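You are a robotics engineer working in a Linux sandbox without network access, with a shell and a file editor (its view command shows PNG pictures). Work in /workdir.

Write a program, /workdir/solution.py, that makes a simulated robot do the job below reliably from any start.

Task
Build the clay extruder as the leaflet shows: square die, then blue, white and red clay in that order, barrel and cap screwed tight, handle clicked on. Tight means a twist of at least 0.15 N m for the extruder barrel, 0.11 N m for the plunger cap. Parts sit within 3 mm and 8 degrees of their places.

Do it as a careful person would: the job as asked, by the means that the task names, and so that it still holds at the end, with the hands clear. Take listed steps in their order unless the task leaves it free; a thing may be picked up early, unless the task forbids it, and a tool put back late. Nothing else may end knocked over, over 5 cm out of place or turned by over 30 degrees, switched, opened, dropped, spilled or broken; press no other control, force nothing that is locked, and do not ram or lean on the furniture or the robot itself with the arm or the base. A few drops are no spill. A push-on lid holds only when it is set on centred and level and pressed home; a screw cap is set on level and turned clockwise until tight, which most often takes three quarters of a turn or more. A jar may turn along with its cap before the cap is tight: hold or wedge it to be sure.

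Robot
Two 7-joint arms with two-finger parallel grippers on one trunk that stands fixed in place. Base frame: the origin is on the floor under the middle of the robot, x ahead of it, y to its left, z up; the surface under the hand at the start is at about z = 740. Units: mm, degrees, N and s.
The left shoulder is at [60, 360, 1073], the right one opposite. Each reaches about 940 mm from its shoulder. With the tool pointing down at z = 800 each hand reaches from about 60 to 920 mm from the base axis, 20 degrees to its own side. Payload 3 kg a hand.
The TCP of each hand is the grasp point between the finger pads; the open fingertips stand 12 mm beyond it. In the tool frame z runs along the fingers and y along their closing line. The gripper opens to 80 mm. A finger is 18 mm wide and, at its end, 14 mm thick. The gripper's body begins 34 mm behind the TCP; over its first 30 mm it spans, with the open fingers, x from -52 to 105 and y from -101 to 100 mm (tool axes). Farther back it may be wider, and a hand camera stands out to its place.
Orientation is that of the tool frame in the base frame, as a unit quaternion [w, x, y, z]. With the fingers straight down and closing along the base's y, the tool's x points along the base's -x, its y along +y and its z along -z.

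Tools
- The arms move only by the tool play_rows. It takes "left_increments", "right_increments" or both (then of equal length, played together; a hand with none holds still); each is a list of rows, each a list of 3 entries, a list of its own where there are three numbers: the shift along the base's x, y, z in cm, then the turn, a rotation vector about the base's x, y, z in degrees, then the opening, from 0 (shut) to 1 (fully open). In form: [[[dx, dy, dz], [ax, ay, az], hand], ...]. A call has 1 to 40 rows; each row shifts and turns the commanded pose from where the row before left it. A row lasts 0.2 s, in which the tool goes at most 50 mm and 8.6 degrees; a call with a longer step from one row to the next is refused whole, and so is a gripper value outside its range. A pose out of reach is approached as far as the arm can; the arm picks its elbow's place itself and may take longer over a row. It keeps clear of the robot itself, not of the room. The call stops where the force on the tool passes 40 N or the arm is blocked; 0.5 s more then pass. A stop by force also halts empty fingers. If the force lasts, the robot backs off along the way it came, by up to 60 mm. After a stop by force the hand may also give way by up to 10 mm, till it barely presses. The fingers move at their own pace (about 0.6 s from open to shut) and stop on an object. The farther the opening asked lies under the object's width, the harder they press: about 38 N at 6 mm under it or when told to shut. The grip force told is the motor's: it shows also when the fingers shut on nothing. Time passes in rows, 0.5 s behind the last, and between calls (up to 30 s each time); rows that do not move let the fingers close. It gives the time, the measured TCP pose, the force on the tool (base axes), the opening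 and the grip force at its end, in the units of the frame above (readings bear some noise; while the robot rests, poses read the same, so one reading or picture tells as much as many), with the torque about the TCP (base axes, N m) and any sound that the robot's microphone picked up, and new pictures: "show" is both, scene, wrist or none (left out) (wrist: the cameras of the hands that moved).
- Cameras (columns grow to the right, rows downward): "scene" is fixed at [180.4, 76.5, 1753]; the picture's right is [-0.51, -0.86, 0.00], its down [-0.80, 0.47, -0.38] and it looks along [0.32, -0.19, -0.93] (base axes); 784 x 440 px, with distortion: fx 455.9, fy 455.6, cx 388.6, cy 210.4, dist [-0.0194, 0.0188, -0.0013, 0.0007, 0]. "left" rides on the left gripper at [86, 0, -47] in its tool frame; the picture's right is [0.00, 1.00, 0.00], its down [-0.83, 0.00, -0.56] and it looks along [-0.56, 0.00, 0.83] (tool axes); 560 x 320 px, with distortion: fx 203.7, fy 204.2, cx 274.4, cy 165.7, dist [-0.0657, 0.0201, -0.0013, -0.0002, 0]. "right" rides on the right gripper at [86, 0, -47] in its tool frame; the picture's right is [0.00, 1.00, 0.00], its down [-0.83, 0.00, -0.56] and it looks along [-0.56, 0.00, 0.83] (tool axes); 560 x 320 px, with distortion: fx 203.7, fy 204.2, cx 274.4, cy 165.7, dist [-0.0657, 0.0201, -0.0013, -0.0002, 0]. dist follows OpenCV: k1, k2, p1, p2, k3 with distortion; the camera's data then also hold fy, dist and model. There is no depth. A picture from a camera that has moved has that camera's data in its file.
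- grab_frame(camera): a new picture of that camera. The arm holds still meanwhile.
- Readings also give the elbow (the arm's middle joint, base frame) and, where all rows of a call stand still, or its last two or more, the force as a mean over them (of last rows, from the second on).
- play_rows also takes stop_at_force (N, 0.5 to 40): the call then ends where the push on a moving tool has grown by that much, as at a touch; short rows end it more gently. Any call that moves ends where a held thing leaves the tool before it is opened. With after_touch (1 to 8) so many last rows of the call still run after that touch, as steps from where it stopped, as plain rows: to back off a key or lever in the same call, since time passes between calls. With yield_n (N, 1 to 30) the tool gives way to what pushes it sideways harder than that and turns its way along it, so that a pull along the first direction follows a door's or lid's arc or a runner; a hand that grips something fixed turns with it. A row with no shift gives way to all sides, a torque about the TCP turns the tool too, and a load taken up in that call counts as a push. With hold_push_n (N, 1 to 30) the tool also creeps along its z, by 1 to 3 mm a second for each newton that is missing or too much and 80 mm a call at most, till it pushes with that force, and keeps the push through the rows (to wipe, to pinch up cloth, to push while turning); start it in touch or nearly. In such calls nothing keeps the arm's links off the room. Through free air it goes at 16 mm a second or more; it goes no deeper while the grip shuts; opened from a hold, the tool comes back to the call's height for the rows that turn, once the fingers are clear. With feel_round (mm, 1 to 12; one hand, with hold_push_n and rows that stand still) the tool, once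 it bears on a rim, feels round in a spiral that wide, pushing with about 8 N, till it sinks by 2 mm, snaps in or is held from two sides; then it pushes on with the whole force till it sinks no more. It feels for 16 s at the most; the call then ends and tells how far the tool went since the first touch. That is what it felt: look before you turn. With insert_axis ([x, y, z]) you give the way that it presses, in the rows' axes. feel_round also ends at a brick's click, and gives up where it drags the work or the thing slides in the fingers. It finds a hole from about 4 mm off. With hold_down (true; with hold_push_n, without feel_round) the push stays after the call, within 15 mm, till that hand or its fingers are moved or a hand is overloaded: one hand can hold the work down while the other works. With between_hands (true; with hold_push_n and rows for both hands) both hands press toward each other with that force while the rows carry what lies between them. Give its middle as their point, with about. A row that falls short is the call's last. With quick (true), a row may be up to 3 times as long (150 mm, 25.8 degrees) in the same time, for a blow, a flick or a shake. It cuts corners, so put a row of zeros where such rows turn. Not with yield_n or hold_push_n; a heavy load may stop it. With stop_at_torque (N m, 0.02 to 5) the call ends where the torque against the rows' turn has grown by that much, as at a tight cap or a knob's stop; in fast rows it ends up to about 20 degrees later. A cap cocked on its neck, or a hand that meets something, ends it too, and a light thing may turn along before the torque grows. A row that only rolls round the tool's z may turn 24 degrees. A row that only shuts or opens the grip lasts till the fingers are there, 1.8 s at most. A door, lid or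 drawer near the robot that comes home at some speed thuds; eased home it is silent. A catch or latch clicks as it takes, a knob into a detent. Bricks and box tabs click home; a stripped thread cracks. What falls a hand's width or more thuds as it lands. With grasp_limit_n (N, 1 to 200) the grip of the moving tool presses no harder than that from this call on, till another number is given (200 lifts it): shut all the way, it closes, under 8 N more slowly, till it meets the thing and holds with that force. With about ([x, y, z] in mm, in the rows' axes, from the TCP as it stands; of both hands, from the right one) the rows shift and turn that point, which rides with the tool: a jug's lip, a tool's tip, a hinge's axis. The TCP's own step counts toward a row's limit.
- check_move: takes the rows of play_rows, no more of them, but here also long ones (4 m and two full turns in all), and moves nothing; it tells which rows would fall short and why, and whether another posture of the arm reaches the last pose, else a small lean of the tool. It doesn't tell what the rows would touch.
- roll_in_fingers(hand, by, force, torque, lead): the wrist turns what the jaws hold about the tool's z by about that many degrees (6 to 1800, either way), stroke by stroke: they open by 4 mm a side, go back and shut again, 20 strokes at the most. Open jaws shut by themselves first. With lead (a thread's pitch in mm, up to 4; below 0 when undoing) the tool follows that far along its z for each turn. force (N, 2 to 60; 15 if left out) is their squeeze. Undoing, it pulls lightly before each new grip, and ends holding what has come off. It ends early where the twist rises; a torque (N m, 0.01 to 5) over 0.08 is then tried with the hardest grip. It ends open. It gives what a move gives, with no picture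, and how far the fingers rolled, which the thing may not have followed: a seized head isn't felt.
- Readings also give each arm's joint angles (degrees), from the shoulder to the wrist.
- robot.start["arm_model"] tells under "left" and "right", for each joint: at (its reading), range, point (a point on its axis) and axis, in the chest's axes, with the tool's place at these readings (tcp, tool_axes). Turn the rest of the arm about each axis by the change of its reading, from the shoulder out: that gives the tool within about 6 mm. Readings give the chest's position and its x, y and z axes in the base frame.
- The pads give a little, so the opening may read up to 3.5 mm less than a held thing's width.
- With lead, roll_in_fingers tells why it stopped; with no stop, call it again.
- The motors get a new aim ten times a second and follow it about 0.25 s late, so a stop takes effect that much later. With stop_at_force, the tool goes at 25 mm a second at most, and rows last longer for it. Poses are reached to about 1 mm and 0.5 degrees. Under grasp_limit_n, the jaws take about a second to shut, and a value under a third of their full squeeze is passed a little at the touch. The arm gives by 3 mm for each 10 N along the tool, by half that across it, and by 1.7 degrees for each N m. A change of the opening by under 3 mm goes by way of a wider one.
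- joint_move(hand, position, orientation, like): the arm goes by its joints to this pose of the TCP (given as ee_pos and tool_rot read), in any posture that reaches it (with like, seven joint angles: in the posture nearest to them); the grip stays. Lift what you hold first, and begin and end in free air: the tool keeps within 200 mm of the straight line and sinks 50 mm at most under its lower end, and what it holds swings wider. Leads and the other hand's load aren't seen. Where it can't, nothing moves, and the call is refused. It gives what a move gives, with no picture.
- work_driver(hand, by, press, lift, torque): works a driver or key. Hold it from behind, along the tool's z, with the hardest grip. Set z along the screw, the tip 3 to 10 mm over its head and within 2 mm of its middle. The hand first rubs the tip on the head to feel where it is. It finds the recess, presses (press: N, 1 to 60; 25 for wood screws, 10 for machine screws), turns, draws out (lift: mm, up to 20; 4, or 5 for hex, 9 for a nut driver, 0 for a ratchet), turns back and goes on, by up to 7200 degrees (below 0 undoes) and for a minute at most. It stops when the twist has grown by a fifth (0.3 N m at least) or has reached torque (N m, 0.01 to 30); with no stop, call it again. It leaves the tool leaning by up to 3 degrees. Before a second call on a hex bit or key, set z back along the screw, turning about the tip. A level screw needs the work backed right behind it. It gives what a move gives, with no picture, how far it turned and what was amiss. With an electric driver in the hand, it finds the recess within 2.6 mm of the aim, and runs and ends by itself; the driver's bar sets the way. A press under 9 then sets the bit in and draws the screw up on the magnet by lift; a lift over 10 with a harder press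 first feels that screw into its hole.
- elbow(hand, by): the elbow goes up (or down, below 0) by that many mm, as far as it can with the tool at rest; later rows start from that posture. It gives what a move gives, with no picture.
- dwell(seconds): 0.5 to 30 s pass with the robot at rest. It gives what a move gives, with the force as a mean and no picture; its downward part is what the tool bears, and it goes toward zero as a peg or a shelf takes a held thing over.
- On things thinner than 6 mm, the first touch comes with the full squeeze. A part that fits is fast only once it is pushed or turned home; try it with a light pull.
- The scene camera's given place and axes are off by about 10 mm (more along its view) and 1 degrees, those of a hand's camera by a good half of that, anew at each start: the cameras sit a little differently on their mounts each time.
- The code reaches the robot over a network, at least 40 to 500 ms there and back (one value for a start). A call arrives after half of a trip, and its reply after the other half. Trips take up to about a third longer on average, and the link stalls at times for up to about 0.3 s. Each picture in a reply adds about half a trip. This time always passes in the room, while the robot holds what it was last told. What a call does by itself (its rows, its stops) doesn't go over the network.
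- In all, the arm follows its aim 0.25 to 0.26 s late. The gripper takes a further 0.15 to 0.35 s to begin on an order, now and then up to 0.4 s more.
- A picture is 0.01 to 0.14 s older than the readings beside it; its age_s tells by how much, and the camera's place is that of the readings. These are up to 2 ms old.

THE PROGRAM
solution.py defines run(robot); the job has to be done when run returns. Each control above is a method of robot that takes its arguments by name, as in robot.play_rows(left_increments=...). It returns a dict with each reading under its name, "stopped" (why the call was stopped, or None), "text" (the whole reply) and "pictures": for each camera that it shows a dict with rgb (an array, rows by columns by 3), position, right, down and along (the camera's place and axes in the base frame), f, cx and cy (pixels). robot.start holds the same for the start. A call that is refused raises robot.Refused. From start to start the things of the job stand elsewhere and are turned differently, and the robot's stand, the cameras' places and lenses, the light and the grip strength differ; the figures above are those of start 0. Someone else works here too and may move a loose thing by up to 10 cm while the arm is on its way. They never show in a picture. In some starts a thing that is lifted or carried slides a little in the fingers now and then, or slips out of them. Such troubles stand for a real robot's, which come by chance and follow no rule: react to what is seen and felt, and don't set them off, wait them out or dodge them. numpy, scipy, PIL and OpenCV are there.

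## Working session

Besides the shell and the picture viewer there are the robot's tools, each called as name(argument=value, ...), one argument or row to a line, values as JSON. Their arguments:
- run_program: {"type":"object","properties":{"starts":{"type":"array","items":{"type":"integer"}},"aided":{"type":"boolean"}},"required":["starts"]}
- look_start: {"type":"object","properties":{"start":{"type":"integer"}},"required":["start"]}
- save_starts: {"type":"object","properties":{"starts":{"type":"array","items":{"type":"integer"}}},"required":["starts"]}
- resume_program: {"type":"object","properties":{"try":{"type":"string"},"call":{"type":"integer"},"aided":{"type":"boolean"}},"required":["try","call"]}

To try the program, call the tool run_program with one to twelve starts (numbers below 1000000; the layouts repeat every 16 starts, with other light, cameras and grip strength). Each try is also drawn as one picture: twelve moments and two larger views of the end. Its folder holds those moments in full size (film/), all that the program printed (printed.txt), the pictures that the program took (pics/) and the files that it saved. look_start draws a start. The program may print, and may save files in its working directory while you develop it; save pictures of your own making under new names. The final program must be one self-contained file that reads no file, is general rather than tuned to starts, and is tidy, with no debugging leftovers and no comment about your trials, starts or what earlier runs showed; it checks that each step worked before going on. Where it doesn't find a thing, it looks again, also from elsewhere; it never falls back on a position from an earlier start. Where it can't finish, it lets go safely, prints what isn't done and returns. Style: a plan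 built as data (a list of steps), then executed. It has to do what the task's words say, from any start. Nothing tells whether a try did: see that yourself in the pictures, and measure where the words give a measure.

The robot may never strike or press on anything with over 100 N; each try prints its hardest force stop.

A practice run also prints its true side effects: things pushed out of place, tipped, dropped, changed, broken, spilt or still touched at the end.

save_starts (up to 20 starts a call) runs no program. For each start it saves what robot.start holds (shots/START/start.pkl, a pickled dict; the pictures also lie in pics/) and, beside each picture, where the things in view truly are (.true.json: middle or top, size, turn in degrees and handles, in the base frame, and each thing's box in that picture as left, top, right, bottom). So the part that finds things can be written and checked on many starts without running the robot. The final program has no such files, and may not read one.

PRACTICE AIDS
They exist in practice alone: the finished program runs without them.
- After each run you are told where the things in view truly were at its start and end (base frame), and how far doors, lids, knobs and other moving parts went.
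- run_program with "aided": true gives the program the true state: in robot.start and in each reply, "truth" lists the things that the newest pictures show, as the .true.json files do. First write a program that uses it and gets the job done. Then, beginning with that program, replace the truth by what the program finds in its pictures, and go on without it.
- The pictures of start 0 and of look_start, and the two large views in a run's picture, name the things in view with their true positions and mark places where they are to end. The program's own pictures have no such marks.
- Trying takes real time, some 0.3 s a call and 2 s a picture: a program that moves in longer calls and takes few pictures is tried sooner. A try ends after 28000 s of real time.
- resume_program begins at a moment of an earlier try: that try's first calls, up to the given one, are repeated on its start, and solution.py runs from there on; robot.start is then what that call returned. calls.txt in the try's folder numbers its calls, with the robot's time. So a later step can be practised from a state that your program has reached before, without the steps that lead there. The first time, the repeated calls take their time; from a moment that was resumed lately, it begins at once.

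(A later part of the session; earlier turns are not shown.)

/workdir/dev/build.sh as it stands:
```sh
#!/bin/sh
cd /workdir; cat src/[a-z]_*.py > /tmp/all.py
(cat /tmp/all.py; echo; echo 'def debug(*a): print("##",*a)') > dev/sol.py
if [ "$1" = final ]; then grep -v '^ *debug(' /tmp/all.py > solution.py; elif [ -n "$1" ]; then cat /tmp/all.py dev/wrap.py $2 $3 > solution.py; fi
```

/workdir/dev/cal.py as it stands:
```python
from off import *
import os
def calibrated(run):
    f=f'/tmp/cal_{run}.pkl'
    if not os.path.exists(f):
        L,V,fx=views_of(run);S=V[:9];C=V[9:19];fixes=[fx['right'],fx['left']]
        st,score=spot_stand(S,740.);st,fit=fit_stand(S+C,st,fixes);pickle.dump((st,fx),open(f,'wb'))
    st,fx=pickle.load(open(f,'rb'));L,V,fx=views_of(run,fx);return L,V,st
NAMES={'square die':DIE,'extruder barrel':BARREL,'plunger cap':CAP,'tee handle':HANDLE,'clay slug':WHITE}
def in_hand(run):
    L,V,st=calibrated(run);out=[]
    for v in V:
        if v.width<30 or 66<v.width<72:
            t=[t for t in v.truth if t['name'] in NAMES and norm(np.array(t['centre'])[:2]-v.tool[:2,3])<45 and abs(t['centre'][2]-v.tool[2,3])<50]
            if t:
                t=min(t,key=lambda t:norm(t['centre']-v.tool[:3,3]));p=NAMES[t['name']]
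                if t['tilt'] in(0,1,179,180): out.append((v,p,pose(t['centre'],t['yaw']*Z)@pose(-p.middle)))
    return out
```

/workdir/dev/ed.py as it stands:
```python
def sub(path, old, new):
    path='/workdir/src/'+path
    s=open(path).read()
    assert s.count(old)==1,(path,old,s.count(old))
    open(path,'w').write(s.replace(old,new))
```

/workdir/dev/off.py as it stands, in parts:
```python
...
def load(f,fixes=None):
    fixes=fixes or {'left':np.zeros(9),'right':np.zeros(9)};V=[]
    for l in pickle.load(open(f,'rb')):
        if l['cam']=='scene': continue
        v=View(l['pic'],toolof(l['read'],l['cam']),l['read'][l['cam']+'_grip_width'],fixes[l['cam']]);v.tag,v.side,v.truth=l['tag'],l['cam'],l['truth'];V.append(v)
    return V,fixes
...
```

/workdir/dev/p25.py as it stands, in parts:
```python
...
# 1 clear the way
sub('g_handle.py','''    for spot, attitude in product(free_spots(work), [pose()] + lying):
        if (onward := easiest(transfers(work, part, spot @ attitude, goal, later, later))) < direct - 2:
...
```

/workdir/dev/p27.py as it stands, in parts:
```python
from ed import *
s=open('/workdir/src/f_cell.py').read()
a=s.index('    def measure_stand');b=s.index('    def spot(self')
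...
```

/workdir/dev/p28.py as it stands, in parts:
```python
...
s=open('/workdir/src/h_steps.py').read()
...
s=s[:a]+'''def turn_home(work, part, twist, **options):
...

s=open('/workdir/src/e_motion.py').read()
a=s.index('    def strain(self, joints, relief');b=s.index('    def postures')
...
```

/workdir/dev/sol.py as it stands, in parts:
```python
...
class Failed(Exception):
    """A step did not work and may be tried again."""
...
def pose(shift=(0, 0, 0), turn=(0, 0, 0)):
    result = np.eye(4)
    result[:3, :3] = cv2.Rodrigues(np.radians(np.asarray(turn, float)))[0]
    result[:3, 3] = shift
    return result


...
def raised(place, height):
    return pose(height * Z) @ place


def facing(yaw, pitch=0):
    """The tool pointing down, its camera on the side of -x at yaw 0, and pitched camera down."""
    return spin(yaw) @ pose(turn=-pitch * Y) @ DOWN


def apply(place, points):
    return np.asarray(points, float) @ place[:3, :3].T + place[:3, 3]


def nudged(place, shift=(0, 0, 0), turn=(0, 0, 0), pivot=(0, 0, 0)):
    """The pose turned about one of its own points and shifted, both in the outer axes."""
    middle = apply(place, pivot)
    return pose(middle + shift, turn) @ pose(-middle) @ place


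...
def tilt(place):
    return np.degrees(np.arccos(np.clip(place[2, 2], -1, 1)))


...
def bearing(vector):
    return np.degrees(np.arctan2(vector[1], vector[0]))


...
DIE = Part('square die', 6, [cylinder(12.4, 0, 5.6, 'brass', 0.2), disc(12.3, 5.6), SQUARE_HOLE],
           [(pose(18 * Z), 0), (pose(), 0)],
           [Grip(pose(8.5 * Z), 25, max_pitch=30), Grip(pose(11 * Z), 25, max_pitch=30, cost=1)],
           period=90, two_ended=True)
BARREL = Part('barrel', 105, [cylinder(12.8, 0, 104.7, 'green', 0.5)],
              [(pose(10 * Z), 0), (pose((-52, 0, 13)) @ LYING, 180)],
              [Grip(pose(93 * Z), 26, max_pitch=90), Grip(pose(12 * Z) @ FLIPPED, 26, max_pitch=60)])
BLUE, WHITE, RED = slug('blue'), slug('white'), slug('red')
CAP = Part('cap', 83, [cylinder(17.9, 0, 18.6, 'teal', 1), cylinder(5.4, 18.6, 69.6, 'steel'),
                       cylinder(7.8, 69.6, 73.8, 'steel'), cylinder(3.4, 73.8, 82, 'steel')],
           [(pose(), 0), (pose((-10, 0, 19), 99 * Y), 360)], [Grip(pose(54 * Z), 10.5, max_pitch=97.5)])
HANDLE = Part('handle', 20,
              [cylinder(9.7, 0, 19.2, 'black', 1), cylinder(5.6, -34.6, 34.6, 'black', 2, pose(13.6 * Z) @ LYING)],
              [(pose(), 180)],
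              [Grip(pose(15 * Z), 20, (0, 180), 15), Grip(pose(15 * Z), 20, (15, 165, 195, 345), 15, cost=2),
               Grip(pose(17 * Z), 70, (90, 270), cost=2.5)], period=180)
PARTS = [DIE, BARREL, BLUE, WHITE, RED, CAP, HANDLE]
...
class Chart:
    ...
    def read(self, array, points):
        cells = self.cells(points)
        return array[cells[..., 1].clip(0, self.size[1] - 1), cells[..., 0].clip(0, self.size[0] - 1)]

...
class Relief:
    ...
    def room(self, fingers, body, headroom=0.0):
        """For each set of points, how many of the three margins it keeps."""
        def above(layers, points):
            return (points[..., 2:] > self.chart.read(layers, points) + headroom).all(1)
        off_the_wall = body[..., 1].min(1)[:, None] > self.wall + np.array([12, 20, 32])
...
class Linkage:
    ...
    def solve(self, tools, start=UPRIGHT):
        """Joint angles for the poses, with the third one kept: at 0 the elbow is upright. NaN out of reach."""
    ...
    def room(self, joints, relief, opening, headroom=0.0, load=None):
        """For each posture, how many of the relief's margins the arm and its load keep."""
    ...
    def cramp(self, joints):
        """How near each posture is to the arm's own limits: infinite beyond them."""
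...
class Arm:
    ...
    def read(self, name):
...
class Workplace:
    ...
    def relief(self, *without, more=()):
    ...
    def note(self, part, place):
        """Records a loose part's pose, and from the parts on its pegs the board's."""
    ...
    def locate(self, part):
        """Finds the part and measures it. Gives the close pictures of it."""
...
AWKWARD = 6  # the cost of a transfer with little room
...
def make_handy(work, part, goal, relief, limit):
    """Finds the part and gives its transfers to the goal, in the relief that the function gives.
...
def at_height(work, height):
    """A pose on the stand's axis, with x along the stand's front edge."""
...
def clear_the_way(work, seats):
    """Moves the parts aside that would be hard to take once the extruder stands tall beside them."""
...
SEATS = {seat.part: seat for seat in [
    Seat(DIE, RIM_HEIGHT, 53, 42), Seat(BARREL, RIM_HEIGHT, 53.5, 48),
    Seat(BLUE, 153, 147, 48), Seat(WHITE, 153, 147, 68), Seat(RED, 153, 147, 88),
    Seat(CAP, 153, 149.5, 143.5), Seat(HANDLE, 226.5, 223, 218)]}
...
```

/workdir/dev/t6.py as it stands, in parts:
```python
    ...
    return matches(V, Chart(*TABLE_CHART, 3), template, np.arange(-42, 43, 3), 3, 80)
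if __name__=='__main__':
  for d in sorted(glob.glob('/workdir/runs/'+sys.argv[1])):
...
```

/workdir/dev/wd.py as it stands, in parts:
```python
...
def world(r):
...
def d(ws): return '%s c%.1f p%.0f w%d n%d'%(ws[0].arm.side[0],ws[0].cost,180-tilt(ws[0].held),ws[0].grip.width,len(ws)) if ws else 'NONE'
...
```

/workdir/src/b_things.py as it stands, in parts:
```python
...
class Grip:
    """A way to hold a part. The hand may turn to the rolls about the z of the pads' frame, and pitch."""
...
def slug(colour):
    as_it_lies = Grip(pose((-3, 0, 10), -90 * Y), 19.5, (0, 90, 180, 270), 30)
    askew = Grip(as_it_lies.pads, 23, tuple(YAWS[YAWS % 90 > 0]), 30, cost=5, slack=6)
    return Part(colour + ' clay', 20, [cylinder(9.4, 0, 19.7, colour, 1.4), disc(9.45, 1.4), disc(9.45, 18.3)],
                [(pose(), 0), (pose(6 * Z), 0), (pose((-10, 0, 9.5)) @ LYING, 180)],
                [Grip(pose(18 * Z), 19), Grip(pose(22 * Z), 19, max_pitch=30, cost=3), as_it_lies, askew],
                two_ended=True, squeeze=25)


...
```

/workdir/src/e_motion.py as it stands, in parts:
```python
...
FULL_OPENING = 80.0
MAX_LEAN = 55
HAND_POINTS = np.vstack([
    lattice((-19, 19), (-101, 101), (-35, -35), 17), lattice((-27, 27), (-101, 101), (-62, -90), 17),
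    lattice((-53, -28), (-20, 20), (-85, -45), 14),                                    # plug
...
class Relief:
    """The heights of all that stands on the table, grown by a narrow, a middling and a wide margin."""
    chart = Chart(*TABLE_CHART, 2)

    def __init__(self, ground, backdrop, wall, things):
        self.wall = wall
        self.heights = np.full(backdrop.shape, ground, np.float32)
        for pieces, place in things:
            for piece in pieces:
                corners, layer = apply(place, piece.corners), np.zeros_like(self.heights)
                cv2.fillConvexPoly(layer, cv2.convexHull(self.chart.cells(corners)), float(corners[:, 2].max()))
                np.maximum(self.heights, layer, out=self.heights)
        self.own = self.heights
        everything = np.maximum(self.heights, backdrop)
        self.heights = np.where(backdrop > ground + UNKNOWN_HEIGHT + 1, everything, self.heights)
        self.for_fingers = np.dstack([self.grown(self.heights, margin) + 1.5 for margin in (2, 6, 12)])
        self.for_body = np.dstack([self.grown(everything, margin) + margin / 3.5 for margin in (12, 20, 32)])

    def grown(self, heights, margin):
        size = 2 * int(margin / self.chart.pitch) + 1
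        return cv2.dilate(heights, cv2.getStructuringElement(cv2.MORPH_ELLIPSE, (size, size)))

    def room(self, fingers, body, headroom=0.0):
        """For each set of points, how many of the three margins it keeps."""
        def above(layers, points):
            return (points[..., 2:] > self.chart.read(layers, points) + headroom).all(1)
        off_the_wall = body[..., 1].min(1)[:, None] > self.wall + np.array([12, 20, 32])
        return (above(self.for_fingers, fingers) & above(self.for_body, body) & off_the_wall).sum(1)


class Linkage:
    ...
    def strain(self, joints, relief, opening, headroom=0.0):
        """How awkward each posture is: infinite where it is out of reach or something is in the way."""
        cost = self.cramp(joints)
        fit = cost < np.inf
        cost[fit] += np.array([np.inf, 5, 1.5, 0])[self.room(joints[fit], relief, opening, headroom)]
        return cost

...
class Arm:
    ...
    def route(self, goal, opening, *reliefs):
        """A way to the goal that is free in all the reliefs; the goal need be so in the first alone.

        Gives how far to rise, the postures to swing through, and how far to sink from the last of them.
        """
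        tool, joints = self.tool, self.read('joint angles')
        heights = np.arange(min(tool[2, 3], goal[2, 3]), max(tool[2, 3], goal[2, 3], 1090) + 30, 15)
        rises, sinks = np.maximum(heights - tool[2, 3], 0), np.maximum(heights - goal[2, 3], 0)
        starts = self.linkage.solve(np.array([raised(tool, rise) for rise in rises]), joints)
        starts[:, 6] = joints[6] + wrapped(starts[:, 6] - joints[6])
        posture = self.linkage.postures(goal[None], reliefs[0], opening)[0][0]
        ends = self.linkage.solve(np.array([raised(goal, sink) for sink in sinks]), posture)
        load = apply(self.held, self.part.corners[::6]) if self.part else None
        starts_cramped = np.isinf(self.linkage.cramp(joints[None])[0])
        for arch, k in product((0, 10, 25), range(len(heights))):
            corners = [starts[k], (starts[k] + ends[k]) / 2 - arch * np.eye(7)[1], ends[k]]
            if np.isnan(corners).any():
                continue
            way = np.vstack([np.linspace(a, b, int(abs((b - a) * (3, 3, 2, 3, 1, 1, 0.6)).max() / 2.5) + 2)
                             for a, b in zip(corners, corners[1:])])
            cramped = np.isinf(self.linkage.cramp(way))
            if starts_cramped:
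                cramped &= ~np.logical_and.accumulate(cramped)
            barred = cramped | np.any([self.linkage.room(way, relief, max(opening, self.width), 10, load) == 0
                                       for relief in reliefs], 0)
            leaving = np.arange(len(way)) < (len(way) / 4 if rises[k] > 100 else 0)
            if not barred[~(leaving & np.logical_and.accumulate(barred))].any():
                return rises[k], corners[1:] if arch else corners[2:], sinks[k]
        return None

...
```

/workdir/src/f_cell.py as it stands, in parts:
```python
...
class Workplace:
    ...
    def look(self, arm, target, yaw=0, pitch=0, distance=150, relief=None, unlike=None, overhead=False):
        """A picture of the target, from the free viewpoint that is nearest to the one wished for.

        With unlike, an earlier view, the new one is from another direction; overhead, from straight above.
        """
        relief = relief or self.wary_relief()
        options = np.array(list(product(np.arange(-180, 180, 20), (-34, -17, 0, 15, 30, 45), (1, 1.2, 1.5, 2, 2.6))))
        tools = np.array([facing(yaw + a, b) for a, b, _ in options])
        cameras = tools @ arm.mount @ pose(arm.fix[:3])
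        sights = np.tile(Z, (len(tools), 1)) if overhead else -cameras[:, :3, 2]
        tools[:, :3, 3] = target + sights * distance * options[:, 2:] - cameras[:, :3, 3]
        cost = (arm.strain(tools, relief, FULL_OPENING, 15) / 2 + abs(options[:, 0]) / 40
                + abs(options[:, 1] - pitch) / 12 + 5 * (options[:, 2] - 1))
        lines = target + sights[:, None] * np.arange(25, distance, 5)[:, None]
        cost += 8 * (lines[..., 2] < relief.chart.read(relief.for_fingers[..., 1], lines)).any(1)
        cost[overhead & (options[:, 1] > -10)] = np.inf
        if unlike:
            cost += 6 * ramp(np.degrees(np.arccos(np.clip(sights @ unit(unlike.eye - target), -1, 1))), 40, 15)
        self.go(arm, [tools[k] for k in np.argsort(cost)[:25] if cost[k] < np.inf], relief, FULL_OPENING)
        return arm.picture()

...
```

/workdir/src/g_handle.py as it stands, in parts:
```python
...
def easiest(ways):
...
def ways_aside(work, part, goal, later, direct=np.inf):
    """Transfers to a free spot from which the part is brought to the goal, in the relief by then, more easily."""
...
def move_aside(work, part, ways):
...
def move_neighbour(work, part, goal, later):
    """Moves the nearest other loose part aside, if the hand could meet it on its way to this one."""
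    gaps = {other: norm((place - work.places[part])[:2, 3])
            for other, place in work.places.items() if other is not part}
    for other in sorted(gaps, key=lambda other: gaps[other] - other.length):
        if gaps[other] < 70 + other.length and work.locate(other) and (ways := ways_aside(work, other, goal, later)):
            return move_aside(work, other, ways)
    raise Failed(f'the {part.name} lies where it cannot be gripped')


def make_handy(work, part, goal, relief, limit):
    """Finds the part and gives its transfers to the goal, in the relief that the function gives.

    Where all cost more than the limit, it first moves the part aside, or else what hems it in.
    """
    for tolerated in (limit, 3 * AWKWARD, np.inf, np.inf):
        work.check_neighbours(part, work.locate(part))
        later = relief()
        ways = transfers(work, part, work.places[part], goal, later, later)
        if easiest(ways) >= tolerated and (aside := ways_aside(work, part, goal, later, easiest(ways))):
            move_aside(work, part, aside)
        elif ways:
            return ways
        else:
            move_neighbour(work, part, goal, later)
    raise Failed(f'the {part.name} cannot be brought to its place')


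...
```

```bash
cd /workdir/dev; cat > mc.py <<'E'
from wd import *
import sol,time,copy
RUNS=['032_start%d'%s for s in (98,100,101,103,105,107,110,111)]+['036_start%d'%s for s in (112,113,115,118,120,122,124,125)]
moves=[]
def fake_move(work,part,ways):
    moves.append('%s(%s)'%(part.name[:4],d(ways)));work.note(part,ways[0].goal)
sol.move_aside=fake_move
def prep(run):
    w=world(run);w.locate=lambda p:[1];w.check_neighbours=lambda *a:None
    return w
def mount(w,p):
    w.places.pop(p,None)
    if p in (BARREL,CAP): w.fixtures[p]=p.pieces,at_height(w,SEATS[p].home)
def state(run):
    f='/tmp/mcs_%s.pkl'%run;w=prep(run);mount(w,DIE)
    if not os.path.exists(f):
        try: clear_the_way(w,[SEATS[p] for p in PARTS[1:]])
        except Failed as e: print(run,'clear',e)
        pickle.dump([w.places.get(p) for p in PARTS],open(f,'wb'))
    return w,pickle.load(open(f,'rb'))
def trial(run,part,rng,early=False,at=None):
    w0=prep(run);first=dict(w0.places);w,cleared=state(run);w.places=dict(first)
    if early: w.places.pop(DIE,None)
    else:
        w.places={p:q for p,q in zip(PARTS,cleared) if q is not None}
        for p in PARTS[:PARTS.index(part)]: mount(w,p)
    q=w.places[part];R=w.relief(part)
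    for _ in range(200):
        a,r=rng.uniform(0,2*np.pi),rng.uniform(50,100)
        n=nudged(q,(r*np.cos(a),r*np.sin(a),0),rng.uniform(-45,45)*Z,part.middle)
        n=raised(n,w.table-apply(n,part.corners)[:,2].min())
        if 5<tilt(n)<45: n=pose((*n[:2,3],w.table))
        c=apply(n,part.corners);m=c.mean(0);c=c+3*(c-m)/norm(c-m,axis=1,keepdims=True)
        if R.chart.read(R.own,c).max()<=w.table and R.chart.read(w.backdrop,c).max()<w.table+8 and c[:,1].min()>w.wall: break
    else: return None
    if at is not None: n=at
    w.places[part]=n;moves.clear();t=time.time()
    try:
        if early:
            try: clear_the_way(w,[SEATS[p] for p in PARTS[1:]])
            except Failed as e: moves.append('clear failed')
            for p in PARTS[:PARTS.index(part)]: mount(w,p)
        res=d(make_handy(w,part,at_height(w,SEATS[part].mouth),partial(w.relief,part),2*AWKWARD))
    except Failed as e: res='FAIL '+str(e)
    print(run[9:],int(run[9:])%16,part.name,'early' if early else 'late',(apply(n,part.middle)-w.stand[:3,3])[:2].round(),'abs',apply(n,part.middle)[:2].round(),'tilt',round(tilt(n)),'yaw',round(bearing(n[:,0])),res,moves,round(time.time()-t),flush=True)
    if res.startswith('FAIL'): pickle.dump((run,PARTS.index(part),early,n),open('/tmp/mcfail_%s_%d_%d.pkl'%(run[9:],PARTS.index(part),abs(n[0,3]*7)%1000),'wb'))
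if __name__=='__main__':
    k=int(sys.argv[1]);rng=np.random.default_rng(k)
    for rep in range(int(sys.argv[2])):
        for run in RUNS[k%2::2]:
            for part in (BLUE,WHITE,RED,CAP,HANDLE):
                trial(run,part,rng)
E
export OMP_NUM_THREADS=1 OPENBLAS_NUM_THREADS=1; (timeout 3000 python3 mc.py 0 3 > /tmp/mc0.txt 2>&1 &) ; (timeout 3000 python3 mc.py 1 3 > /tmp/mc1.txt 2>&1 &) ; sleep 560; cat /tmp/mc0.txt /tmp/mc1.txt | cut -c1-170 | tail -70
```

```text
98 2 blue clay late [-181. -228.] abs [ 528. -257.] tilt 0 yaw -41 r c0.0 p0 w19 n656 [] 1
98 2 white clay late [ 276. -330.] abs [ 985. -359.] tilt 0 yaw 46 FAIL the white clay lies where it cannot be gripped [] 10
98 2 red clay late [ 138. -191.] abs [ 847. -221.] tilt 0 yaw -45 r c1.0 p7 w19 n93 [] 1
98 2 cap late [ 147. -133.] abs [ 856. -163.] tilt 0 yaw 22 r c1.3 p15 w10 n106 [] 1
98 2 handle late [-98. -17.] abs [611. -46.] tilt 0 yaw -176 l c3.9 p15 w20 n10 [] 0
101 5 blue clay late [122.  52.] abs [731.  22.] tilt 0 yaw -33 r c0.0 p0 w19 n274 [] 1
101 5 white clay late [176. -66.] abs [786. -95.] tilt 0 yaw 20 r c0.0 p0 w19 n115 [] 1
101 5 red clay late [-173. -346.] abs [ 436. -376.] tilt 0 yaw 80 r c1.1 p0 w19 n367 [] 1
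101 5 cap late [-155.  -90.] abs [ 455. -120.] tilt 0 yaw -12 r c0.0 p0 w10 n487 [] 1
101 5 handle late [-166. -308.] abs [ 444. -338.] tilt 0 yaw 120 r c1.0 p0 w20 n47 [] 1
105 9 blue clay late [  69. -160.] abs [ 629. -241.] tilt 0 yaw -19 r c0.0 p0 w19 n308 [] 1
105 9 white clay late [  59. -141.] abs [ 618. -222.] tilt 0 yaw -10 r c0.0 p0 w19 n260 [] 1
105 9 red clay late [ -93. -139.] abs [ 467. -219.] tilt 90 yaw -34 r c9.1 p45 w19 n1 ['red (r c6.4 p112 w19 n370)'] 30
105 9 cap late [-60. -65.] abs [ 500. -146.] tilt 0 yaw -14 r c1.5 p0 w10 n142 [] 1
105 9 handle late [-174. -240.] abs [ 386. -320.] tilt 0 yaw 56 r c1.9 p0 w20 n58 [] 1
110 14 blue clay late [-189. -146.] abs [ 520. -176.] tilt 0 yaw -172 r c0.0 p0 w19 n768 [] 1
110 14 white clay late [ -48. -403.] abs [ 662. -433.] tilt 0 yaw 13 r c1.6 p0 w19 n117 [] 1
110 14 red clay late [-139.  -60.] abs [571. -90.] tilt 0 yaw 1 r c0.0 p0 w19 n699 [] 1
110 14 cap late [ 25. -77.] abs [ 735. -107.] tilt 0 yaw 43 r c2.0 p7 w10 n95 [] 1
110 14 handle late [ 173. -236.] abs [ 882. -266.] tilt 0 yaw 96 r c5.0 p22 w70 n6 [] 0
112 0 blue clay late [-84. 102.] abs [476.  22.] tilt 0 yaw 12 l c0.1 p0 w19 n483 [] 1
112 0 white clay late [ 161. -198.] abs [ 721. -278.] tilt 0 yaw 22 r c0.0 p0 w19 n87 [] 1
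112 0 red clay late [-76.  -6.] abs [484. -87.] tilt 0 yaw -40 r c5.0 p0 w19 n90 [] 1
112 0 cap late [ 116. -231.] abs [ 676. -312.] tilt 0 yaw 44 r c0.0 p0 w10 n274 [] 1
112 0 handle late [-85. -68.] abs [ 476. -148.] tilt 0 yaw 131 l c9.9 p30 w70 n5 [] 0
115 3 blue clay late [-107. -246.] abs [ 502. -276.] tilt 90 yaw 66 r c8.6 p45 w19 n1 ['blue(r c3.2 p90 w19 n754)'] 37
115 3 white clay late [ -52. -108.] abs [ 558. -138.] tilt 0 yaw 48 l c2.9 p8 w19 n110 [] 1
115 3 red clay late [   6. -102.] abs [ 615. -132.] tilt 0 yaw -22 l c1.6 p0 w19 n87 [] 1
115 3 cap late [-126.    9.] abs [484. -21.] tilt 0 yaw 6 r c0.0 p0 w10 n240 [] 1
115 3 handle late [  83. -229.] abs [ 693. -259.] tilt 0 yaw 35 r c0.1 p0 w20 n33 [] 0
100 4 blue clay late [-254. -114.] abs [ 406. -194.] tilt 0 yaw -38 r c0.9 p0 w19 n712 [] 1
100 4 white clay late [-151. -268.] abs [ 508. -348.] tilt 0 yaw -4 r c0.0 p0 w19 n453 [] 1
100 4 red clay late [21. 85.] abs [681.   5.] tilt 0 yaw 5 r c2.8 p15 w19 n44 [] 1
100 4 cap late [-141.   96.] abs [519.  16.] tilt 0 yaw 21 l c0.0 p0 w10 n491 [] 1
100 4 handle late [  -6. -359.] abs [ 653. -439.] tilt 0 yaw 102 r c0.0 p0 w20 n32 [] 0
103 7 blue clay late [102. -29.] abs [ 861. -159.] tilt 0 yaw 22 FAIL the blue clay lies where it cannot be gripped ['cap(r c5.2 p22 w10 n3)'] 20
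103 7 white clay late [ 66. -86.] abs [ 825. -216.] tilt 0 yaw 44 r c1.8 p0 w19 n73 [] 1
103 7 red clay late [ 135. -278.] abs [ 894. -408.] tilt 0 yaw 13 r c2.6 p22 w19 n72 [] 1
103 7 cap late [116. -20.] abs [ 875. -150.] tilt 0 yaw 32 r c4.4 p15 w10 n5 [] 0
103 7 handle late [-15.  91.] abs [744. -39.] tilt 0 yaw 167 r c6.5 p15 w20 n2 [] 0
107 11 blue clay late [ 53. -88.] abs [ 713. -218.] tilt 0 yaw 24 r c1.3 p15 w19 n96 [] 1
107 11 white clay late [-232.  -84.] abs [ 427. -214.] tilt 0 yaw 23 r c0.7 p0 w19 n712 [] 1
107 11 red clay late [-54. -59.] abs [ 605. -189.] tilt 0 yaw 15 r c2.9 p7 w19 n111 [] 1
107 11 cap late [  35. -290.] abs [ 694. -420.] tilt 0 yaw 32 r c0.0 p0 w10 n290 [] 1
107 11 handle late [ 119. -142.] abs [ 778. -272.] tilt 0 yaw 108 r c4.4 p0 w70 n8 [] 0
111 15 blue clay late [ -38. -449.] abs [ 522. -529.] tilt 0 yaw -28 r c8.3 p45 w19 n5 [] 1
111 15 white clay late [-24. -68.] abs [ 536. -148.] tilt 0 yaw -3 r c4.9 p22 w19 n52 [] 1
111 15 red clay late [ -98. -296.] abs [ 462. -376.] tilt 0 yaw -28 r c0.6 p0 w19 n420 [] 1
111 15 cap late [-69.  48.] abs [490. -33.] tilt 0 yaw -2 r c1.5 p0 w10 n144 [] 1
111 15 handle late [  96. -244.] abs [ 656. -324.] tilt 0 yaw 8 r c0.2 p0 w20 n19 [] 0
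113 1 blue clay late [-28. -78.] abs [ 582. -108.] tilt 0 yaw 0 r c2.8 p15 w19 n96 [] 1
113 1 white clay late [141.  12.] abs [751. -18.] tilt 0 yaw -16 r c5.0 p0 w19 n15 [] 1
113 1 red clay late [ 94. -97.] abs [ 704. -127.] tilt 0 yaw -16 r c0.0 p0 w19 n107 [] 1
113 1 cap late [21. 96.] abs [631.  66.] tilt 0 yaw -22 r c0.5 p7 w10 n171 [] 1
113 1 handle late [ 124. -225.] abs [ 733. -255.] tilt 0 yaw -169 r c0.2 p0 w20 n48 [] 1
118 6 blue clay late [-198.  -67.] abs [461. -97.] tilt 0 yaw -1 r c0.0 p0 w19 n700 [] 1
118 6 white clay late [-119.  -50.] abs [540. -80.] tilt 0 yaw -7 r c1.5 p0 w19 n211 [] 1
118 6 red clay late [-252. -393.] abs [ 407. -423.] tilt 0 yaw 0 r c2.9 p0 w19 n187 [] 1
118 6 cap late [-127.   69.] abs [532.  39.] tilt 0 yaw -38 r c0.0 p0 w10 n417 [] 1
118 6 handle late [ 153. -102.] abs [ 812. -133.] tilt 0 yaw 84 r c7.1 p15 w70 n3 [] 0
122 10 blue clay late [  76. -277.] abs [ 636. -357.] tilt 0 yaw -7 r c0.0 p0 w19 n401 [] 1
122 10 white clay late [ 154. -212.] abs [ 714. -292.] tilt 0 yaw 28 r c2.2 p8 w19 n43 [] 1
122 10 red clay late [-102. -126.] abs [ 458. -206.] tilt 0 yaw -14 r c0.2 p0 w19 n534 [] 1
122 10 cap late [ 105. -165.] abs [ 666. -245.] tilt 0 yaw -35 r c0.0 p0 w10 n257 [] 1
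122 10 handle late [ 151. -260.] abs [ 711. -340.] tilt 0 yaw 97 r c4.0 p0 w70 n7 [] 0
125 13 blue clay late [-77.  56.] abs [533.  26.] tilt 0 yaw -26 r c1.5 p0 w19 n191 [] 1
125 13 white clay late [ 206. -200.] abs [ 816. -229.] tilt 0 yaw 42 r c3.1 p15 w19 n49 [] 1
125 13 red clay late [  22. -174.] abs [ 632. -204.] tilt 0 yaw 1 r c0.0 p0 w19 n424 [] 1
125 13 cap late [89.  3.] abs [699. -26.] tilt 0 yaw 45 r c1.3 p15 w10 n122 [] 1
125 13 handle late [ 156. -166.] abs [ 766. -196.] tilt 0 yaw 174 r c0.2 p0 w20 n23 [] 0
```

```bash
sleep 300; wc -l /tmp/mc0.txt /tmp/mc1.txt; pgrep -f mc.py; grep -h -E "FAIL|Trace|clear" /tmp/mc0.txt /tmp/mc1.txt | cut -c1-200
```

```text
   71 /tmp/mc0.txt
  101 /tmp/mc1.txt
  172 total
9240
9242
9243
9244
98 2 white clay late [ 276. -330.] abs [ 985. -359.] tilt 0 yaw 46 FAIL the white clay lies where it cannot be gripped [] 10
98 2 white clay late [ 253. -306.] abs [ 963. -335.] tilt 0 yaw 31 FAIL the white clay lies where it cannot be gripped [] 10
115 3 red clay late [124. -16.] abs [734. -46.] tilt 0 yaw -18 FAIL the red clay lies where it cannot be gripped [] 9
103 7 blue clay late [102. -29.] abs [ 861. -159.] tilt 0 yaw 22 FAIL the blue clay lies where it cannot be gripped ['cap(r c5.2 p22 w10 n3)'] 20
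```

```bash
sleep 420; wc -l /tmp/mc0.txt /tmp/mc1.txt; pgrep -f mc.py; grep -h -E "FAIL|Trace|clear" /tmp/mc0.txt /tmp/mc1.txt | cut -c1-200; ls /tmp/mcfail*
```

```text
  120 /tmp/mc0.txt
  120 /tmp/mc1.txt
  240 total
98 2 white clay late [ 276. -330.] abs [ 985. -359.] tilt 0 yaw 46 FAIL the white clay lies where it cannot be gripped [] 10
98 2 white clay late [ 253. -306.] abs [ 963. -335.] tilt 0 yaw 31 FAIL the white clay lies where it cannot be gripped [] 10
115 3 red clay late [124. -16.] abs [734. -46.] tilt 0 yaw -18 FAIL the red clay lies where it cannot be gripped [] 9
115 3 handle late [ 81. -98.] abs [ 690. -127.] tilt 0 yaw 61 FAIL the handle lies where it cannot be gripped [] 5
103 7 blue clay late [102. -29.] abs [ 861. -159.] tilt 0 yaw 22 FAIL the blue clay lies where it cannot be gripped ['cap(r c5.2 p22 w10 n3)'] 20
/tmp/mcfail_103_2_30.pkl
/tmp/mcfail_115_4_135.pkl
/tmp/mcfail_115_6_832.pkl
/tmp/mcfail_98_3_738.pkl
/tmp/mcfail_98_3_897.pkl
```

```bash
cd /workdir/dev; cp -r ../src src_v28a; cat > mcf.py <<'E'
from mc import *
import glob
for f in sorted(glob.glob('/tmp/mcfail_*'))[int(sys.argv[1])::int(sys.argv[2])]:
    run,k,early,n=pickle.load(open(f,'rb'));trial(run,PARTS[k],np.random.default_rng(0),early,n)
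E
python3 - <<'E'
from ed import sub
sub('e_motion.py','''grown by a narrow, a middling and a wide margin."""''','''grown by four margins from the scantest to a wide one."""''')
sub('e_motion.py','for margin in (2, 6, 12)])','for margin in (2, 2, 6, 12)])')
sub('e_motion.py','for margin in (12, 20, 32)])','for margin in (6, 12, 20, 32)])')
sub('e_motion.py','how many of the three margins','how many of the margins')
sub('e_motion.py','np.array([12, 20, 32])','np.array([12, 12, 20, 32])')
sub('e_motion.py','np.array([np.inf, 5, 1.5, 0])','np.array([np.inf, 20, 5, 1.5, 0])')
sub('e_motion.py','10, load) == 0','10, load) < 2')
sub('f_cell.py','relief.for_fingers[..., 1]','relief.for_fingers[..., 2]')
sub('b_things.py','Grip(pose(22 * Z), 19, max_pitch=30, cost=3)','Grip(pose(22 * Z), 19, max_pitch=52.5, cost=3)')
E
./build.sh; export OMP_NUM_THREADS=1 OPENBLAS_NUM_THREADS=1; python3 mcf.py 0 2 & python3 mcf.py 1 2; wait
```

```text
103 7 blue clay late [102. -29.] abs [ 861. -159.] tilt 0 yaw 22 r c0.0 p0 w19 n618 ['blue(r c22.0 p15 w19 n2)'] 5
115 3 handle late [ 81. -98.] abs [ 690. -127.] tilt 0 yaw 61 r c0.2 p0 w20 n89 ['hand(r c23.0 p0 w70 n5)'] 2
115 3 red clay late [124. -16.] abs [734. -46.] tilt 0 yaw -18 FAIL the red clay lies where it cannot be gripped [] 11
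98 2 white clay late [ 276. -330.] abs [ 985. -359.] tilt 0 yaw 46 FAIL the white clay lies where it cannot be gripped [] 12
98 2 white clay late [ 253. -306.] abs [ 963. -335.] tilt 0 yaw 31 FAIL the white clay lies where it cannot be gripped [] 12
```

```bash
cd /workdir/dev; cat > t2.py <<'E'
from mc import *
w=prep('036_start115');mount(w,BARREL);R=w.relief(RED)
for y in (-100,-46,20): print(y,[(x,int(R.chart.read(w.backdrop,np.array([x,y*1.]))-740)) for x in range(730,790,6)])
print(w.arms[0].linkage.range)
w=prep('032_start98');R=w.relief(WHITE);arm=w.arms[0]
for y in (-250,-345):
  print(y,[(x,int(R.chart.read(w.backdrop,np.array([x,y*1.]))-740)) for x in range(880,1040,20)])
for pitch in (-45,-52.5,45):
  for x in range(900,1000,10):
    T=pose((x,-345,762))@facing(0 if pitch>0 else 180,pitch)@pose(-3*Z)
    j=arm.linkage.solve(T[None]);print(pitch,x,j.round(),arm.linkage.cramp(j).round(1),arm.linkage.room(np.nan_to_num(j),R,33))
E
python3 t2.py
```

```text
-100 [(730, 0), (736, 0), (742, 9), (748, 45), (754, 45), (760, 45), (766, 52), (772, 62), (778, 73), (784, 84)]
-46 [(730, 0), (736, 0), (742, 0), (748, 7), (754, 45), (760, 45), (766, 45), (772, 50), (778, 61), (784, 71)]
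20 [(730, 0), (736, 0), (742, 0), (748, 0), (754, 2), (760, 13), (766, 45), (772, 45), (778, 45), (784, 56)]
[[-164.  164.]
 [ -99.   99.]
 [-164.  164.]
 [   6.  174.]
 [-164.  164.]
 [ -33.  179.]
 [-209.  119.]]
-250 [(880, 0), (900, 0), (920, 0), (940, 0), (960, 45), (980, 51), (1000, 87), (1020, 123)]
-345 [(880, 0), (900, 0), (920, 0), (940, 0), (960, 0), (980, 0), (1000, 0), (1020, 0)]
-45 900 [[nan nan nan nan nan nan nan]] [inf] [4]
-45 910 [[  -2.   74.    0.   64.  -26.   -3. -155.]] [inf] [4]
-45 920 [[  -1.   76.    0.   61.  -14.   -1. -166.]] [5.1] [4]
-45 930 [[   0.   78.    0.   56.   -8.    1. -172.]] [5.1] [4]
-45 940 [[   1.   82.    0.   49.   -5.    4. -174.]] [5.8] [4]
-45 950 [[   1.   87.    0.   38.   -3.    9. -176.]] [7.2] [3]
-45 960 [[nan nan nan nan nan nan nan]] [inf] [4]
-45 970 [[nan nan nan nan nan nan nan]] [inf] [4]
-45 980 [[nan nan nan nan nan nan nan]] [inf] [4]
-45 990 [[nan nan nan nan nan nan nan]] [inf] [4]
-52.5 900 [[   2.   74.    0.   70.    6.  -16. -184.]] [6.3] [4]
-52.5 910 [[   2.   76.    0.   65.    7.  -14. -185.]] [6.5] [4]
-52.5 920 [[   2.   78.    0.   60.   10.  -11. -188.]] [7.] [4]
-52.5 930 [[   4.   82.    0.   53.   23.   -8. -200.]] [inf] [4]
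-52.5 940 [[nan nan nan nan nan nan nan]] [inf] [4]
-52.5 950 [[  -0.   90.    0.   37.  -10.    0. -170.]] [inf] [4]
-52.5 960 [[nan nan nan nan nan nan nan]] [inf] [4]
-52.5 970 [[nan nan nan nan nan nan nan]] [inf] [4]
-52.5 980 [[nan nan nan nan nan nan nan]] [inf] [4]
-52.5 990 [[nan nan nan nan nan nan nan]] [inf] [4]
45 900 [[nan nan nan nan nan nan nan]] [inf] [4]
45 910 [[ -2.  74.   0.  64. -26.  -3.  25.]] [inf] [0]
45 920 [[ -1.  76.   0.  61. -14.  -1.  14.]] [5.1] [0]
45 930 [[ 0. 78.  0. 56. -8.  1.  8.]] [5.1] [0]
45 940 [[ 1. 82.  0. 49. -5.  4.  6.]] [5.8] [0]
45 950 [[ 1. 87.  0. 38. -3.  9.  4.]] [7.2] [0]
45 960 [[nan nan nan nan nan nan nan]] [inf] [4]
45 970 [[nan nan nan nan nan nan nan]] [inf] [4]
45 980 [[nan nan nan nan nan nan nan]] [inf] [4]
45 990 [[nan nan nan nan nan nan nan]] [inf] [4]
```

```bash
cd /workdir/dev; python3 - <<'E'
from ed import sub
sub('e_motion.py','np.array([np.inf, 20, 5, 1.5, 0])','np.array([np.inf, SCANT, 5, 1.5, 0])')
sub('e_motion.py','MAX_LEAN = 55\n','MAX_LEAN = 55\nSCANT = 40  # the cost of a posture with barely any room: a last resort\n')
sub('g_handle.py','''    """Moves the nearest other loose part aside, if the hand could meet it on its way to this one."""''','''    """Moves the nearest loose part aside that the hand could meet on its way to this one. Tells whether it did."""''')
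sub('g_handle.py','''        if gaps[other] < 70 + other.length and work.locate(other) and (ways := ways_aside(work, other, goal, later)):
            return move_aside(work, other, ways)
    raise Failed(f'the {part.name} lies where it cannot be gripped')
''','''        if gaps[other] < 70 + other.length:
            work.locate(other)
            if ways := ways_aside(work, other, goal, later, SCANT - 1):
                move_aside(work, other, ways)
                return True
    return False
''')
sub('g_handle.py','''        if easiest(ways) >= tolerated and (aside := ways_aside(work, part, goal, later, easiest(ways))):
            move_aside(work, part, aside)
        elif ways:
            return ways
        else:
            move_neighbour(work, part, goal, later)
''','''        aside = ways_aside(work, part, goal, later, easiest(ways)) if easiest(ways) >= tolerated else []
        if easiest(aside or ways) >= SCANT and move_neighbour(work, part, goal, later):
            continue
        if aside:
            move_aside(work, part, aside)
        elif ways:
            return ways
        else:
            raise Failed(f'the {part.name} lies where it cannot be gripped')
''')
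sub('g_handle.py','''    Where all cost more than the limit, it first moves the part aside, or else what hems it in.''','''    Where all cost more than the limit, it first moves the part aside, and before that what hems it in.''')
E
./build.sh; export OMP_NUM_THREADS=1 OPENBLAS_NUM_THREADS=1; python3 mcf.py 0 2 & python3 mcf.py 1 2; wait
cat > mcs.py <<'E'
from mc import *
for run in RUNS[int(sys.argv[1])::2]:
    w=prep(run);mount(w,DIE);moves.clear();t=time.time()
    try: clear_the_way(w,[SEATS[p] for p in PARTS[1:]])
    except Failed as e: print(run,'clear',e)
    out=[]
    for p in PARTS[1:]:
        out.append(d(make_handy(w,p,at_height(w,SEATS[p].mouth),partial(w.relief,p),2*AWKWARD)).split(' w')[0]);mount(w,p)
    print(int(run[9:])%16,moves,out,round(time.time()-t),flush=True)
E
python3 mcs.py 0 & python3 mcs.py 1; wait
```

```text
103 7 blue clay late [102. -29.] abs [ 861. -159.] tilt 0 yaw 22 r c0.0 p0 w19 n313 ['cap(r c5.2 p22 w10 n4)', 'blue(r c42.1 p15 w19 n2)'] 9
115 3 red clay late [124. -16.] abs [734. -46.] tilt 0 yaw -18 FAIL the red clay lies where it cannot be gripped [] 12
115 3 handle late [ 81. -98.] abs [ 690. -127.] tilt 0 yaw 61 r c0.2 p0 w20 n89 ['hand(r c43.0 p0 w70 n5)'] 2
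98 2 white clay late [ 253. -306.] abs [ 963. -335.] tilt 0 yaw 31 FAIL the white clay lies where it cannot be gripped [] 13
98 2 white clay late [ 276. -330.] abs [ 985. -359.] tilt 0 yaw 46 FAIL the white clay lies where it cannot be gripped [] 12
4 [] ['l c0.0 p0', 'r c0.0 p0', 'r c0.9 p0', 'l c3.7 p30', 'l c0.5 p8', 'r c0.4 p0'] 14
2 ['blue(l c8.8 p22 w19 n33)', 'hand(r c9.1 p7 w70 n10)'] ['r c0.0 p0', 'r c0.0 p0', 'r c2.5 p22', 'r c1.3 p15', 'r c0.5 p7', 'r c0.2 p0'] 18
7 [] ['l c2.4 p22', 'r c2.0 p8', 'r c0.5 p8', 'r c0.0 p0', 'r c5.0 p22', 'r c1.8 p15'] 10
5 [] ['r c0.0 p0', 'r c0.0 p0', 'r c0.0 p0', 'r c0.1 p0', 'r c0.0 p0', 'r c0.6 p0'] 14
11 [] ['l c0.0 p0', 'r c1.5 p0', 'r c0.0 p0', 'r c0.0 p0', 'r c0.0 p0', 'r c0.0 p0'] 13
15 ['hand(r c1.7 p0 w20 n25)'] ['l c0.1 p0', 'r c0.4 p0', 'r c0.0 p0', 'r c0.2 p0', 'r c0.3 p0', 'r c0.2 p0'] 15
1 [] ['l c0.0 p0', 'l c5.7 p8', 'r c1.5 p0', 'l c0.0 p0', 'r c0.5 p8', 'r c0.2 p0'] 11
9 ['red (r c2.5 p90 w19 n218)'] ['r c0.0 p0', 'r c0.0 p0', 'r c0.0 p0', 'r c8.6 p45', 'r c0.0 p0', 'r c1.9 p0'] 46
6 [] ['l c0.0 p0', 'r c0.0 p0', 'r c1.4 p15', 'r c0.2 p0', 'l c2.0 p8', 'r c3.0 p8'] 13
10 [] ['r c0.0 p0', 'r c0.0 p0', 'r c0.0 p0', 'r c1.5 p0', 'r c0.0 p0', 'r c2.5 p0'] 13
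14 ['blue(r c10.5 p7 w19 n10)'] ['r c0.0 p0', 'r c0.0 p0', 'r c0.0 p0', 'l c0.0 p0', 'r c0.0 p0', 'r c2.5 p0'] 17
13 [] ['l c0.0 p0', 'l c0.7 p8', 'r c0.0 p0', 'r c2.0 p7', 'r c0.0 p0', 'r c0.2 p0'] 12
0 [] ['l c0.1 p0', 'r c1.5 p0', 'r c2.8 p15', 'r c0.5 p0', 'r c0.0 p0', 'r c1.0 p0'] 13
3 ['blue(r c5.2 p90 w19 n76)'] ['l c0.0 p0', 'r c8.6 p45', 'l c2.1 p7', 'r c4.5 p0', 'r c0.0 p0', 'r c1.5 p7'] 47
8 ['hand(r c8.5 p15 w20 n9)'] ['l c0.1 p0', 'r c1.5 p0', 'r c1.3 p0', 'r c2.8 p15', 'r c1.5 p0', 'r c0.2 p0'] 14
12 ['hand(r c5.6 p0 w70 n16)'] ['l c0.1 p0', 'r c0.0 p0', 'r c0.5 p8', 'r c2.8 p15', 'l c2.8 p0', 'r c0.2 p0'] 15
```

```bash
cd /workdir; dev/build.sh dev; python3 dev/undefined.py dev/sol.py
```

```text
unused local pitch lattice
unused local l lambda
unused local l lambda
unused local l lambda
unused local b lambda
unused local l lambda
unused local l lambda
unused local l lambda
unused local l lambda
unused local .0 genexpr
unused local .0 genexpr
unused local .0 genexpr
unused local .0 genexpr
unused local .0 genexpr
unused local pixels sight_stand
unused local shifts sight_stand
unused local .0 genexpr
unused local .0 genexpr
unused local best spot_part
unused local .0 genexpr
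unused local pixel nearest_views
unused local numbers agreement
unused local tones agreement
unused local .0 genexpr
unused local .0 genexpr
unused local model shows_square_hole
unused local .0 genexpr
unused local load route
unused local readings __init__
unused local without things
unused local yaw look
unused local y survey
unused local x survey
unused local pitch survey
unused local .0 genexpr
unused local arm genexpr
unused local .0 genexpr
unused local relief guesses
unused local at_start transfers
unused local at_goal transfers
unused local arm transfers
unused local .0 genexpr
unused local ways hover
unused local arm hover
unused local .0 genexpr
unused local .0 genexpr
unused local part move_neighbour
unused local now free_hand
unused local .0 genexpr
unused local place grip_mounted
unused local pivot turn_home
unused local .0 genexpr
unused {'run'}
unused methods []
long []
```

run_program(
  starts=[131,142],
  aided=true,
)

```text
start 131: the program ran to its end; ended at 1039 s after 505 calls; force stops 0; side effects: none; picture: runs/040_start131/film.png
truly, at the start (base frame, mm): square die middle [521.0, 237.0, 761.0], turned -91.0 degrees; clay slug middle [691.0, -20.0, 750.0], turned 89.0 degrees; clay slug middle [628.0, -121.0, 750.0], turned 104.0 degrees; clay slug middle [674.0, -108.0, 750.0], turned 56.0 degrees; extruder barrel middle [600.0, 149.0, 802.0], turned -91.0 degrees; plunger cap middle [502.0, -98.0, 781.0], turned -97.0 degrees; tee handle middle [664.0, -188.0, 750.0], turned 54.0 degrees; triangle die middle [520.0, 180.0, 761.0], turned -91.0 degrees; round die middle [520.0, 123.0, 761.0], turned -91.0 degrees; die board middle [560.0, 179.0, 755.0], turned -91.0 degrees; leaf rod middle [575.0, 338.0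, 763.0], turned -103.0 degrees; small tile middle [575.0, -250.0, 743.0], turned -90.0 degrees; leaf rod middle [575.0, 397.0, 763.0], turned -80.0 degrees; leaf rod middle [650.0, 397.0, 763.0], turned -91.0 degrees; filler rod middle [575.0, 456.0, 763.0], turned -97.0 degrees; clay work tile middle [615.0, 455.0, 743.0], turned -90.0 degrees
truly, at the end (base frame, mm): clay slug middle [610.0, -29.0, 838.0], turned 73.0 degrees; extruder barrel middle [610.0, -30.0, 840.0], turned -108.0 degrees; plunger cap middle [610.0, -30.0, 925.0], turned -102.0 degrees; tee handle middle [610.0, -30.0, 967.0], turned 90.0 degrees; leaf rod middle [575.0, 397.0, 763.0], turned -80.0 degrees; leaf rod middle [575.0, 338.0, 763.0], turned -103.0 degrees; filler rod middle [575.0, 456.0, 763.0], turned -97.0 degrees; filler rod middle [575.0, 513.0, 763.0], turned -85.0 degrees; leaf rod middle [650.0, 397.0, 763.0], turned -91.0 degrees; triangle die middle [520.0, 180.0, 761.0], turned -91.0 degrees; small tile middle [575.0, -250.0, 743.0], turned -90.0 degrees; clay work tile middle [615.0, 455.0, 743.0], turned -90.0 degrees; filler rod middle [575.0, 570.0, 763.0], turned -102.0 degrees; filler rod middle [655.0, 456.0, 763.0], turned -90.0 degrees; filler rod middle [655.0, 513.0, 763.0], turned -91.0 degrees; die board middle [560.0, 179.0, 755.0], turned -91.0 degrees
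drop in the red clay: the red clay is no longer where it was
calls 505 real 674 cpu 116

start 142: the program ran to its end; ended at 955 s after 469 calls; force stops 0; side effects: none; picture: runs/040_start142/film.png
truly, at the start (base frame, mm): square die middle [560.0, 221.0, 761.0], turned -95.0 degrees; clay slug middle [813.0, -39.0, 750.0], turned -21.0 degrees; clay slug middle [718.0, -403.0, 750.0], turned -7.0 degrees; clay slug middle [662.0, -126.0, 750.0], turned 91.0 degrees; extruder barrel middle [632.0, 128.0, 802.0], turned -95.0 degrees; plunger cap middle [808.0, -144.0, 781.0], turned 153.0 degrees; tee handle middle [813.0, -244.0, 750.0], turned 73.0 degrees; triangle die middle [555.0, 164.0, 761.0], turned -95.0 degrees; small tile middle [675.0, -250.0, 743.0], turned -90.0 degrees; die board middle [595.0, 161.0, 755.0], turned -95.0 degrees; leaf rod middle [675.0, 338.0, 763.0], turned -103.0 degrees; round die middle [550.0, 108.0, 761.0], turned -95.0 degrees; leaf rod middle [675.0, 397.0, 763.0], turned -80.0 degrees; leaf rod middle [750.0, 397.0, 763.0], turned -91.0 degrees; filler rod middle [675.0, 456.0, 763.0], turned -97.0 degrees; filler rod middle [755.0, 456.0, 763.0], turned -90.0 degrees
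truly, at the end (base frame, mm): clay slug middle [711.0, -29.0, 838.0], turned 89.0 degrees; extruder barrel middle [710.0, -30.0, 840.0], turned -108.0 degrees; plunger cap middle [710.0, -30.0, 925.0], turned 149.0 degrees; tee handle middle [710.0, -30.0, 967.0], turned 90.0 degrees; leaf rod middle [675.0, 397.0, 763.0], turned -80.0 degrees; leaf rod middle [675.0, 338.0, 763.0], turned -103.0 degrees; triangle die middle [555.0, 164.0, 761.0], turned -95.0 degrees; filler rod middle [675.0, 456.0, 763.0], turned -97.0 degrees; filler rod middle [675.0, 513.0, 763.0], turned -85.0 degrees; die board middle [595.0, 161.0, 755.0], turned -95.0 degrees; round die middle [550.0, 108.0, 761.0], turned -95.0 degrees
calls 469 real 593 cpu 82
```

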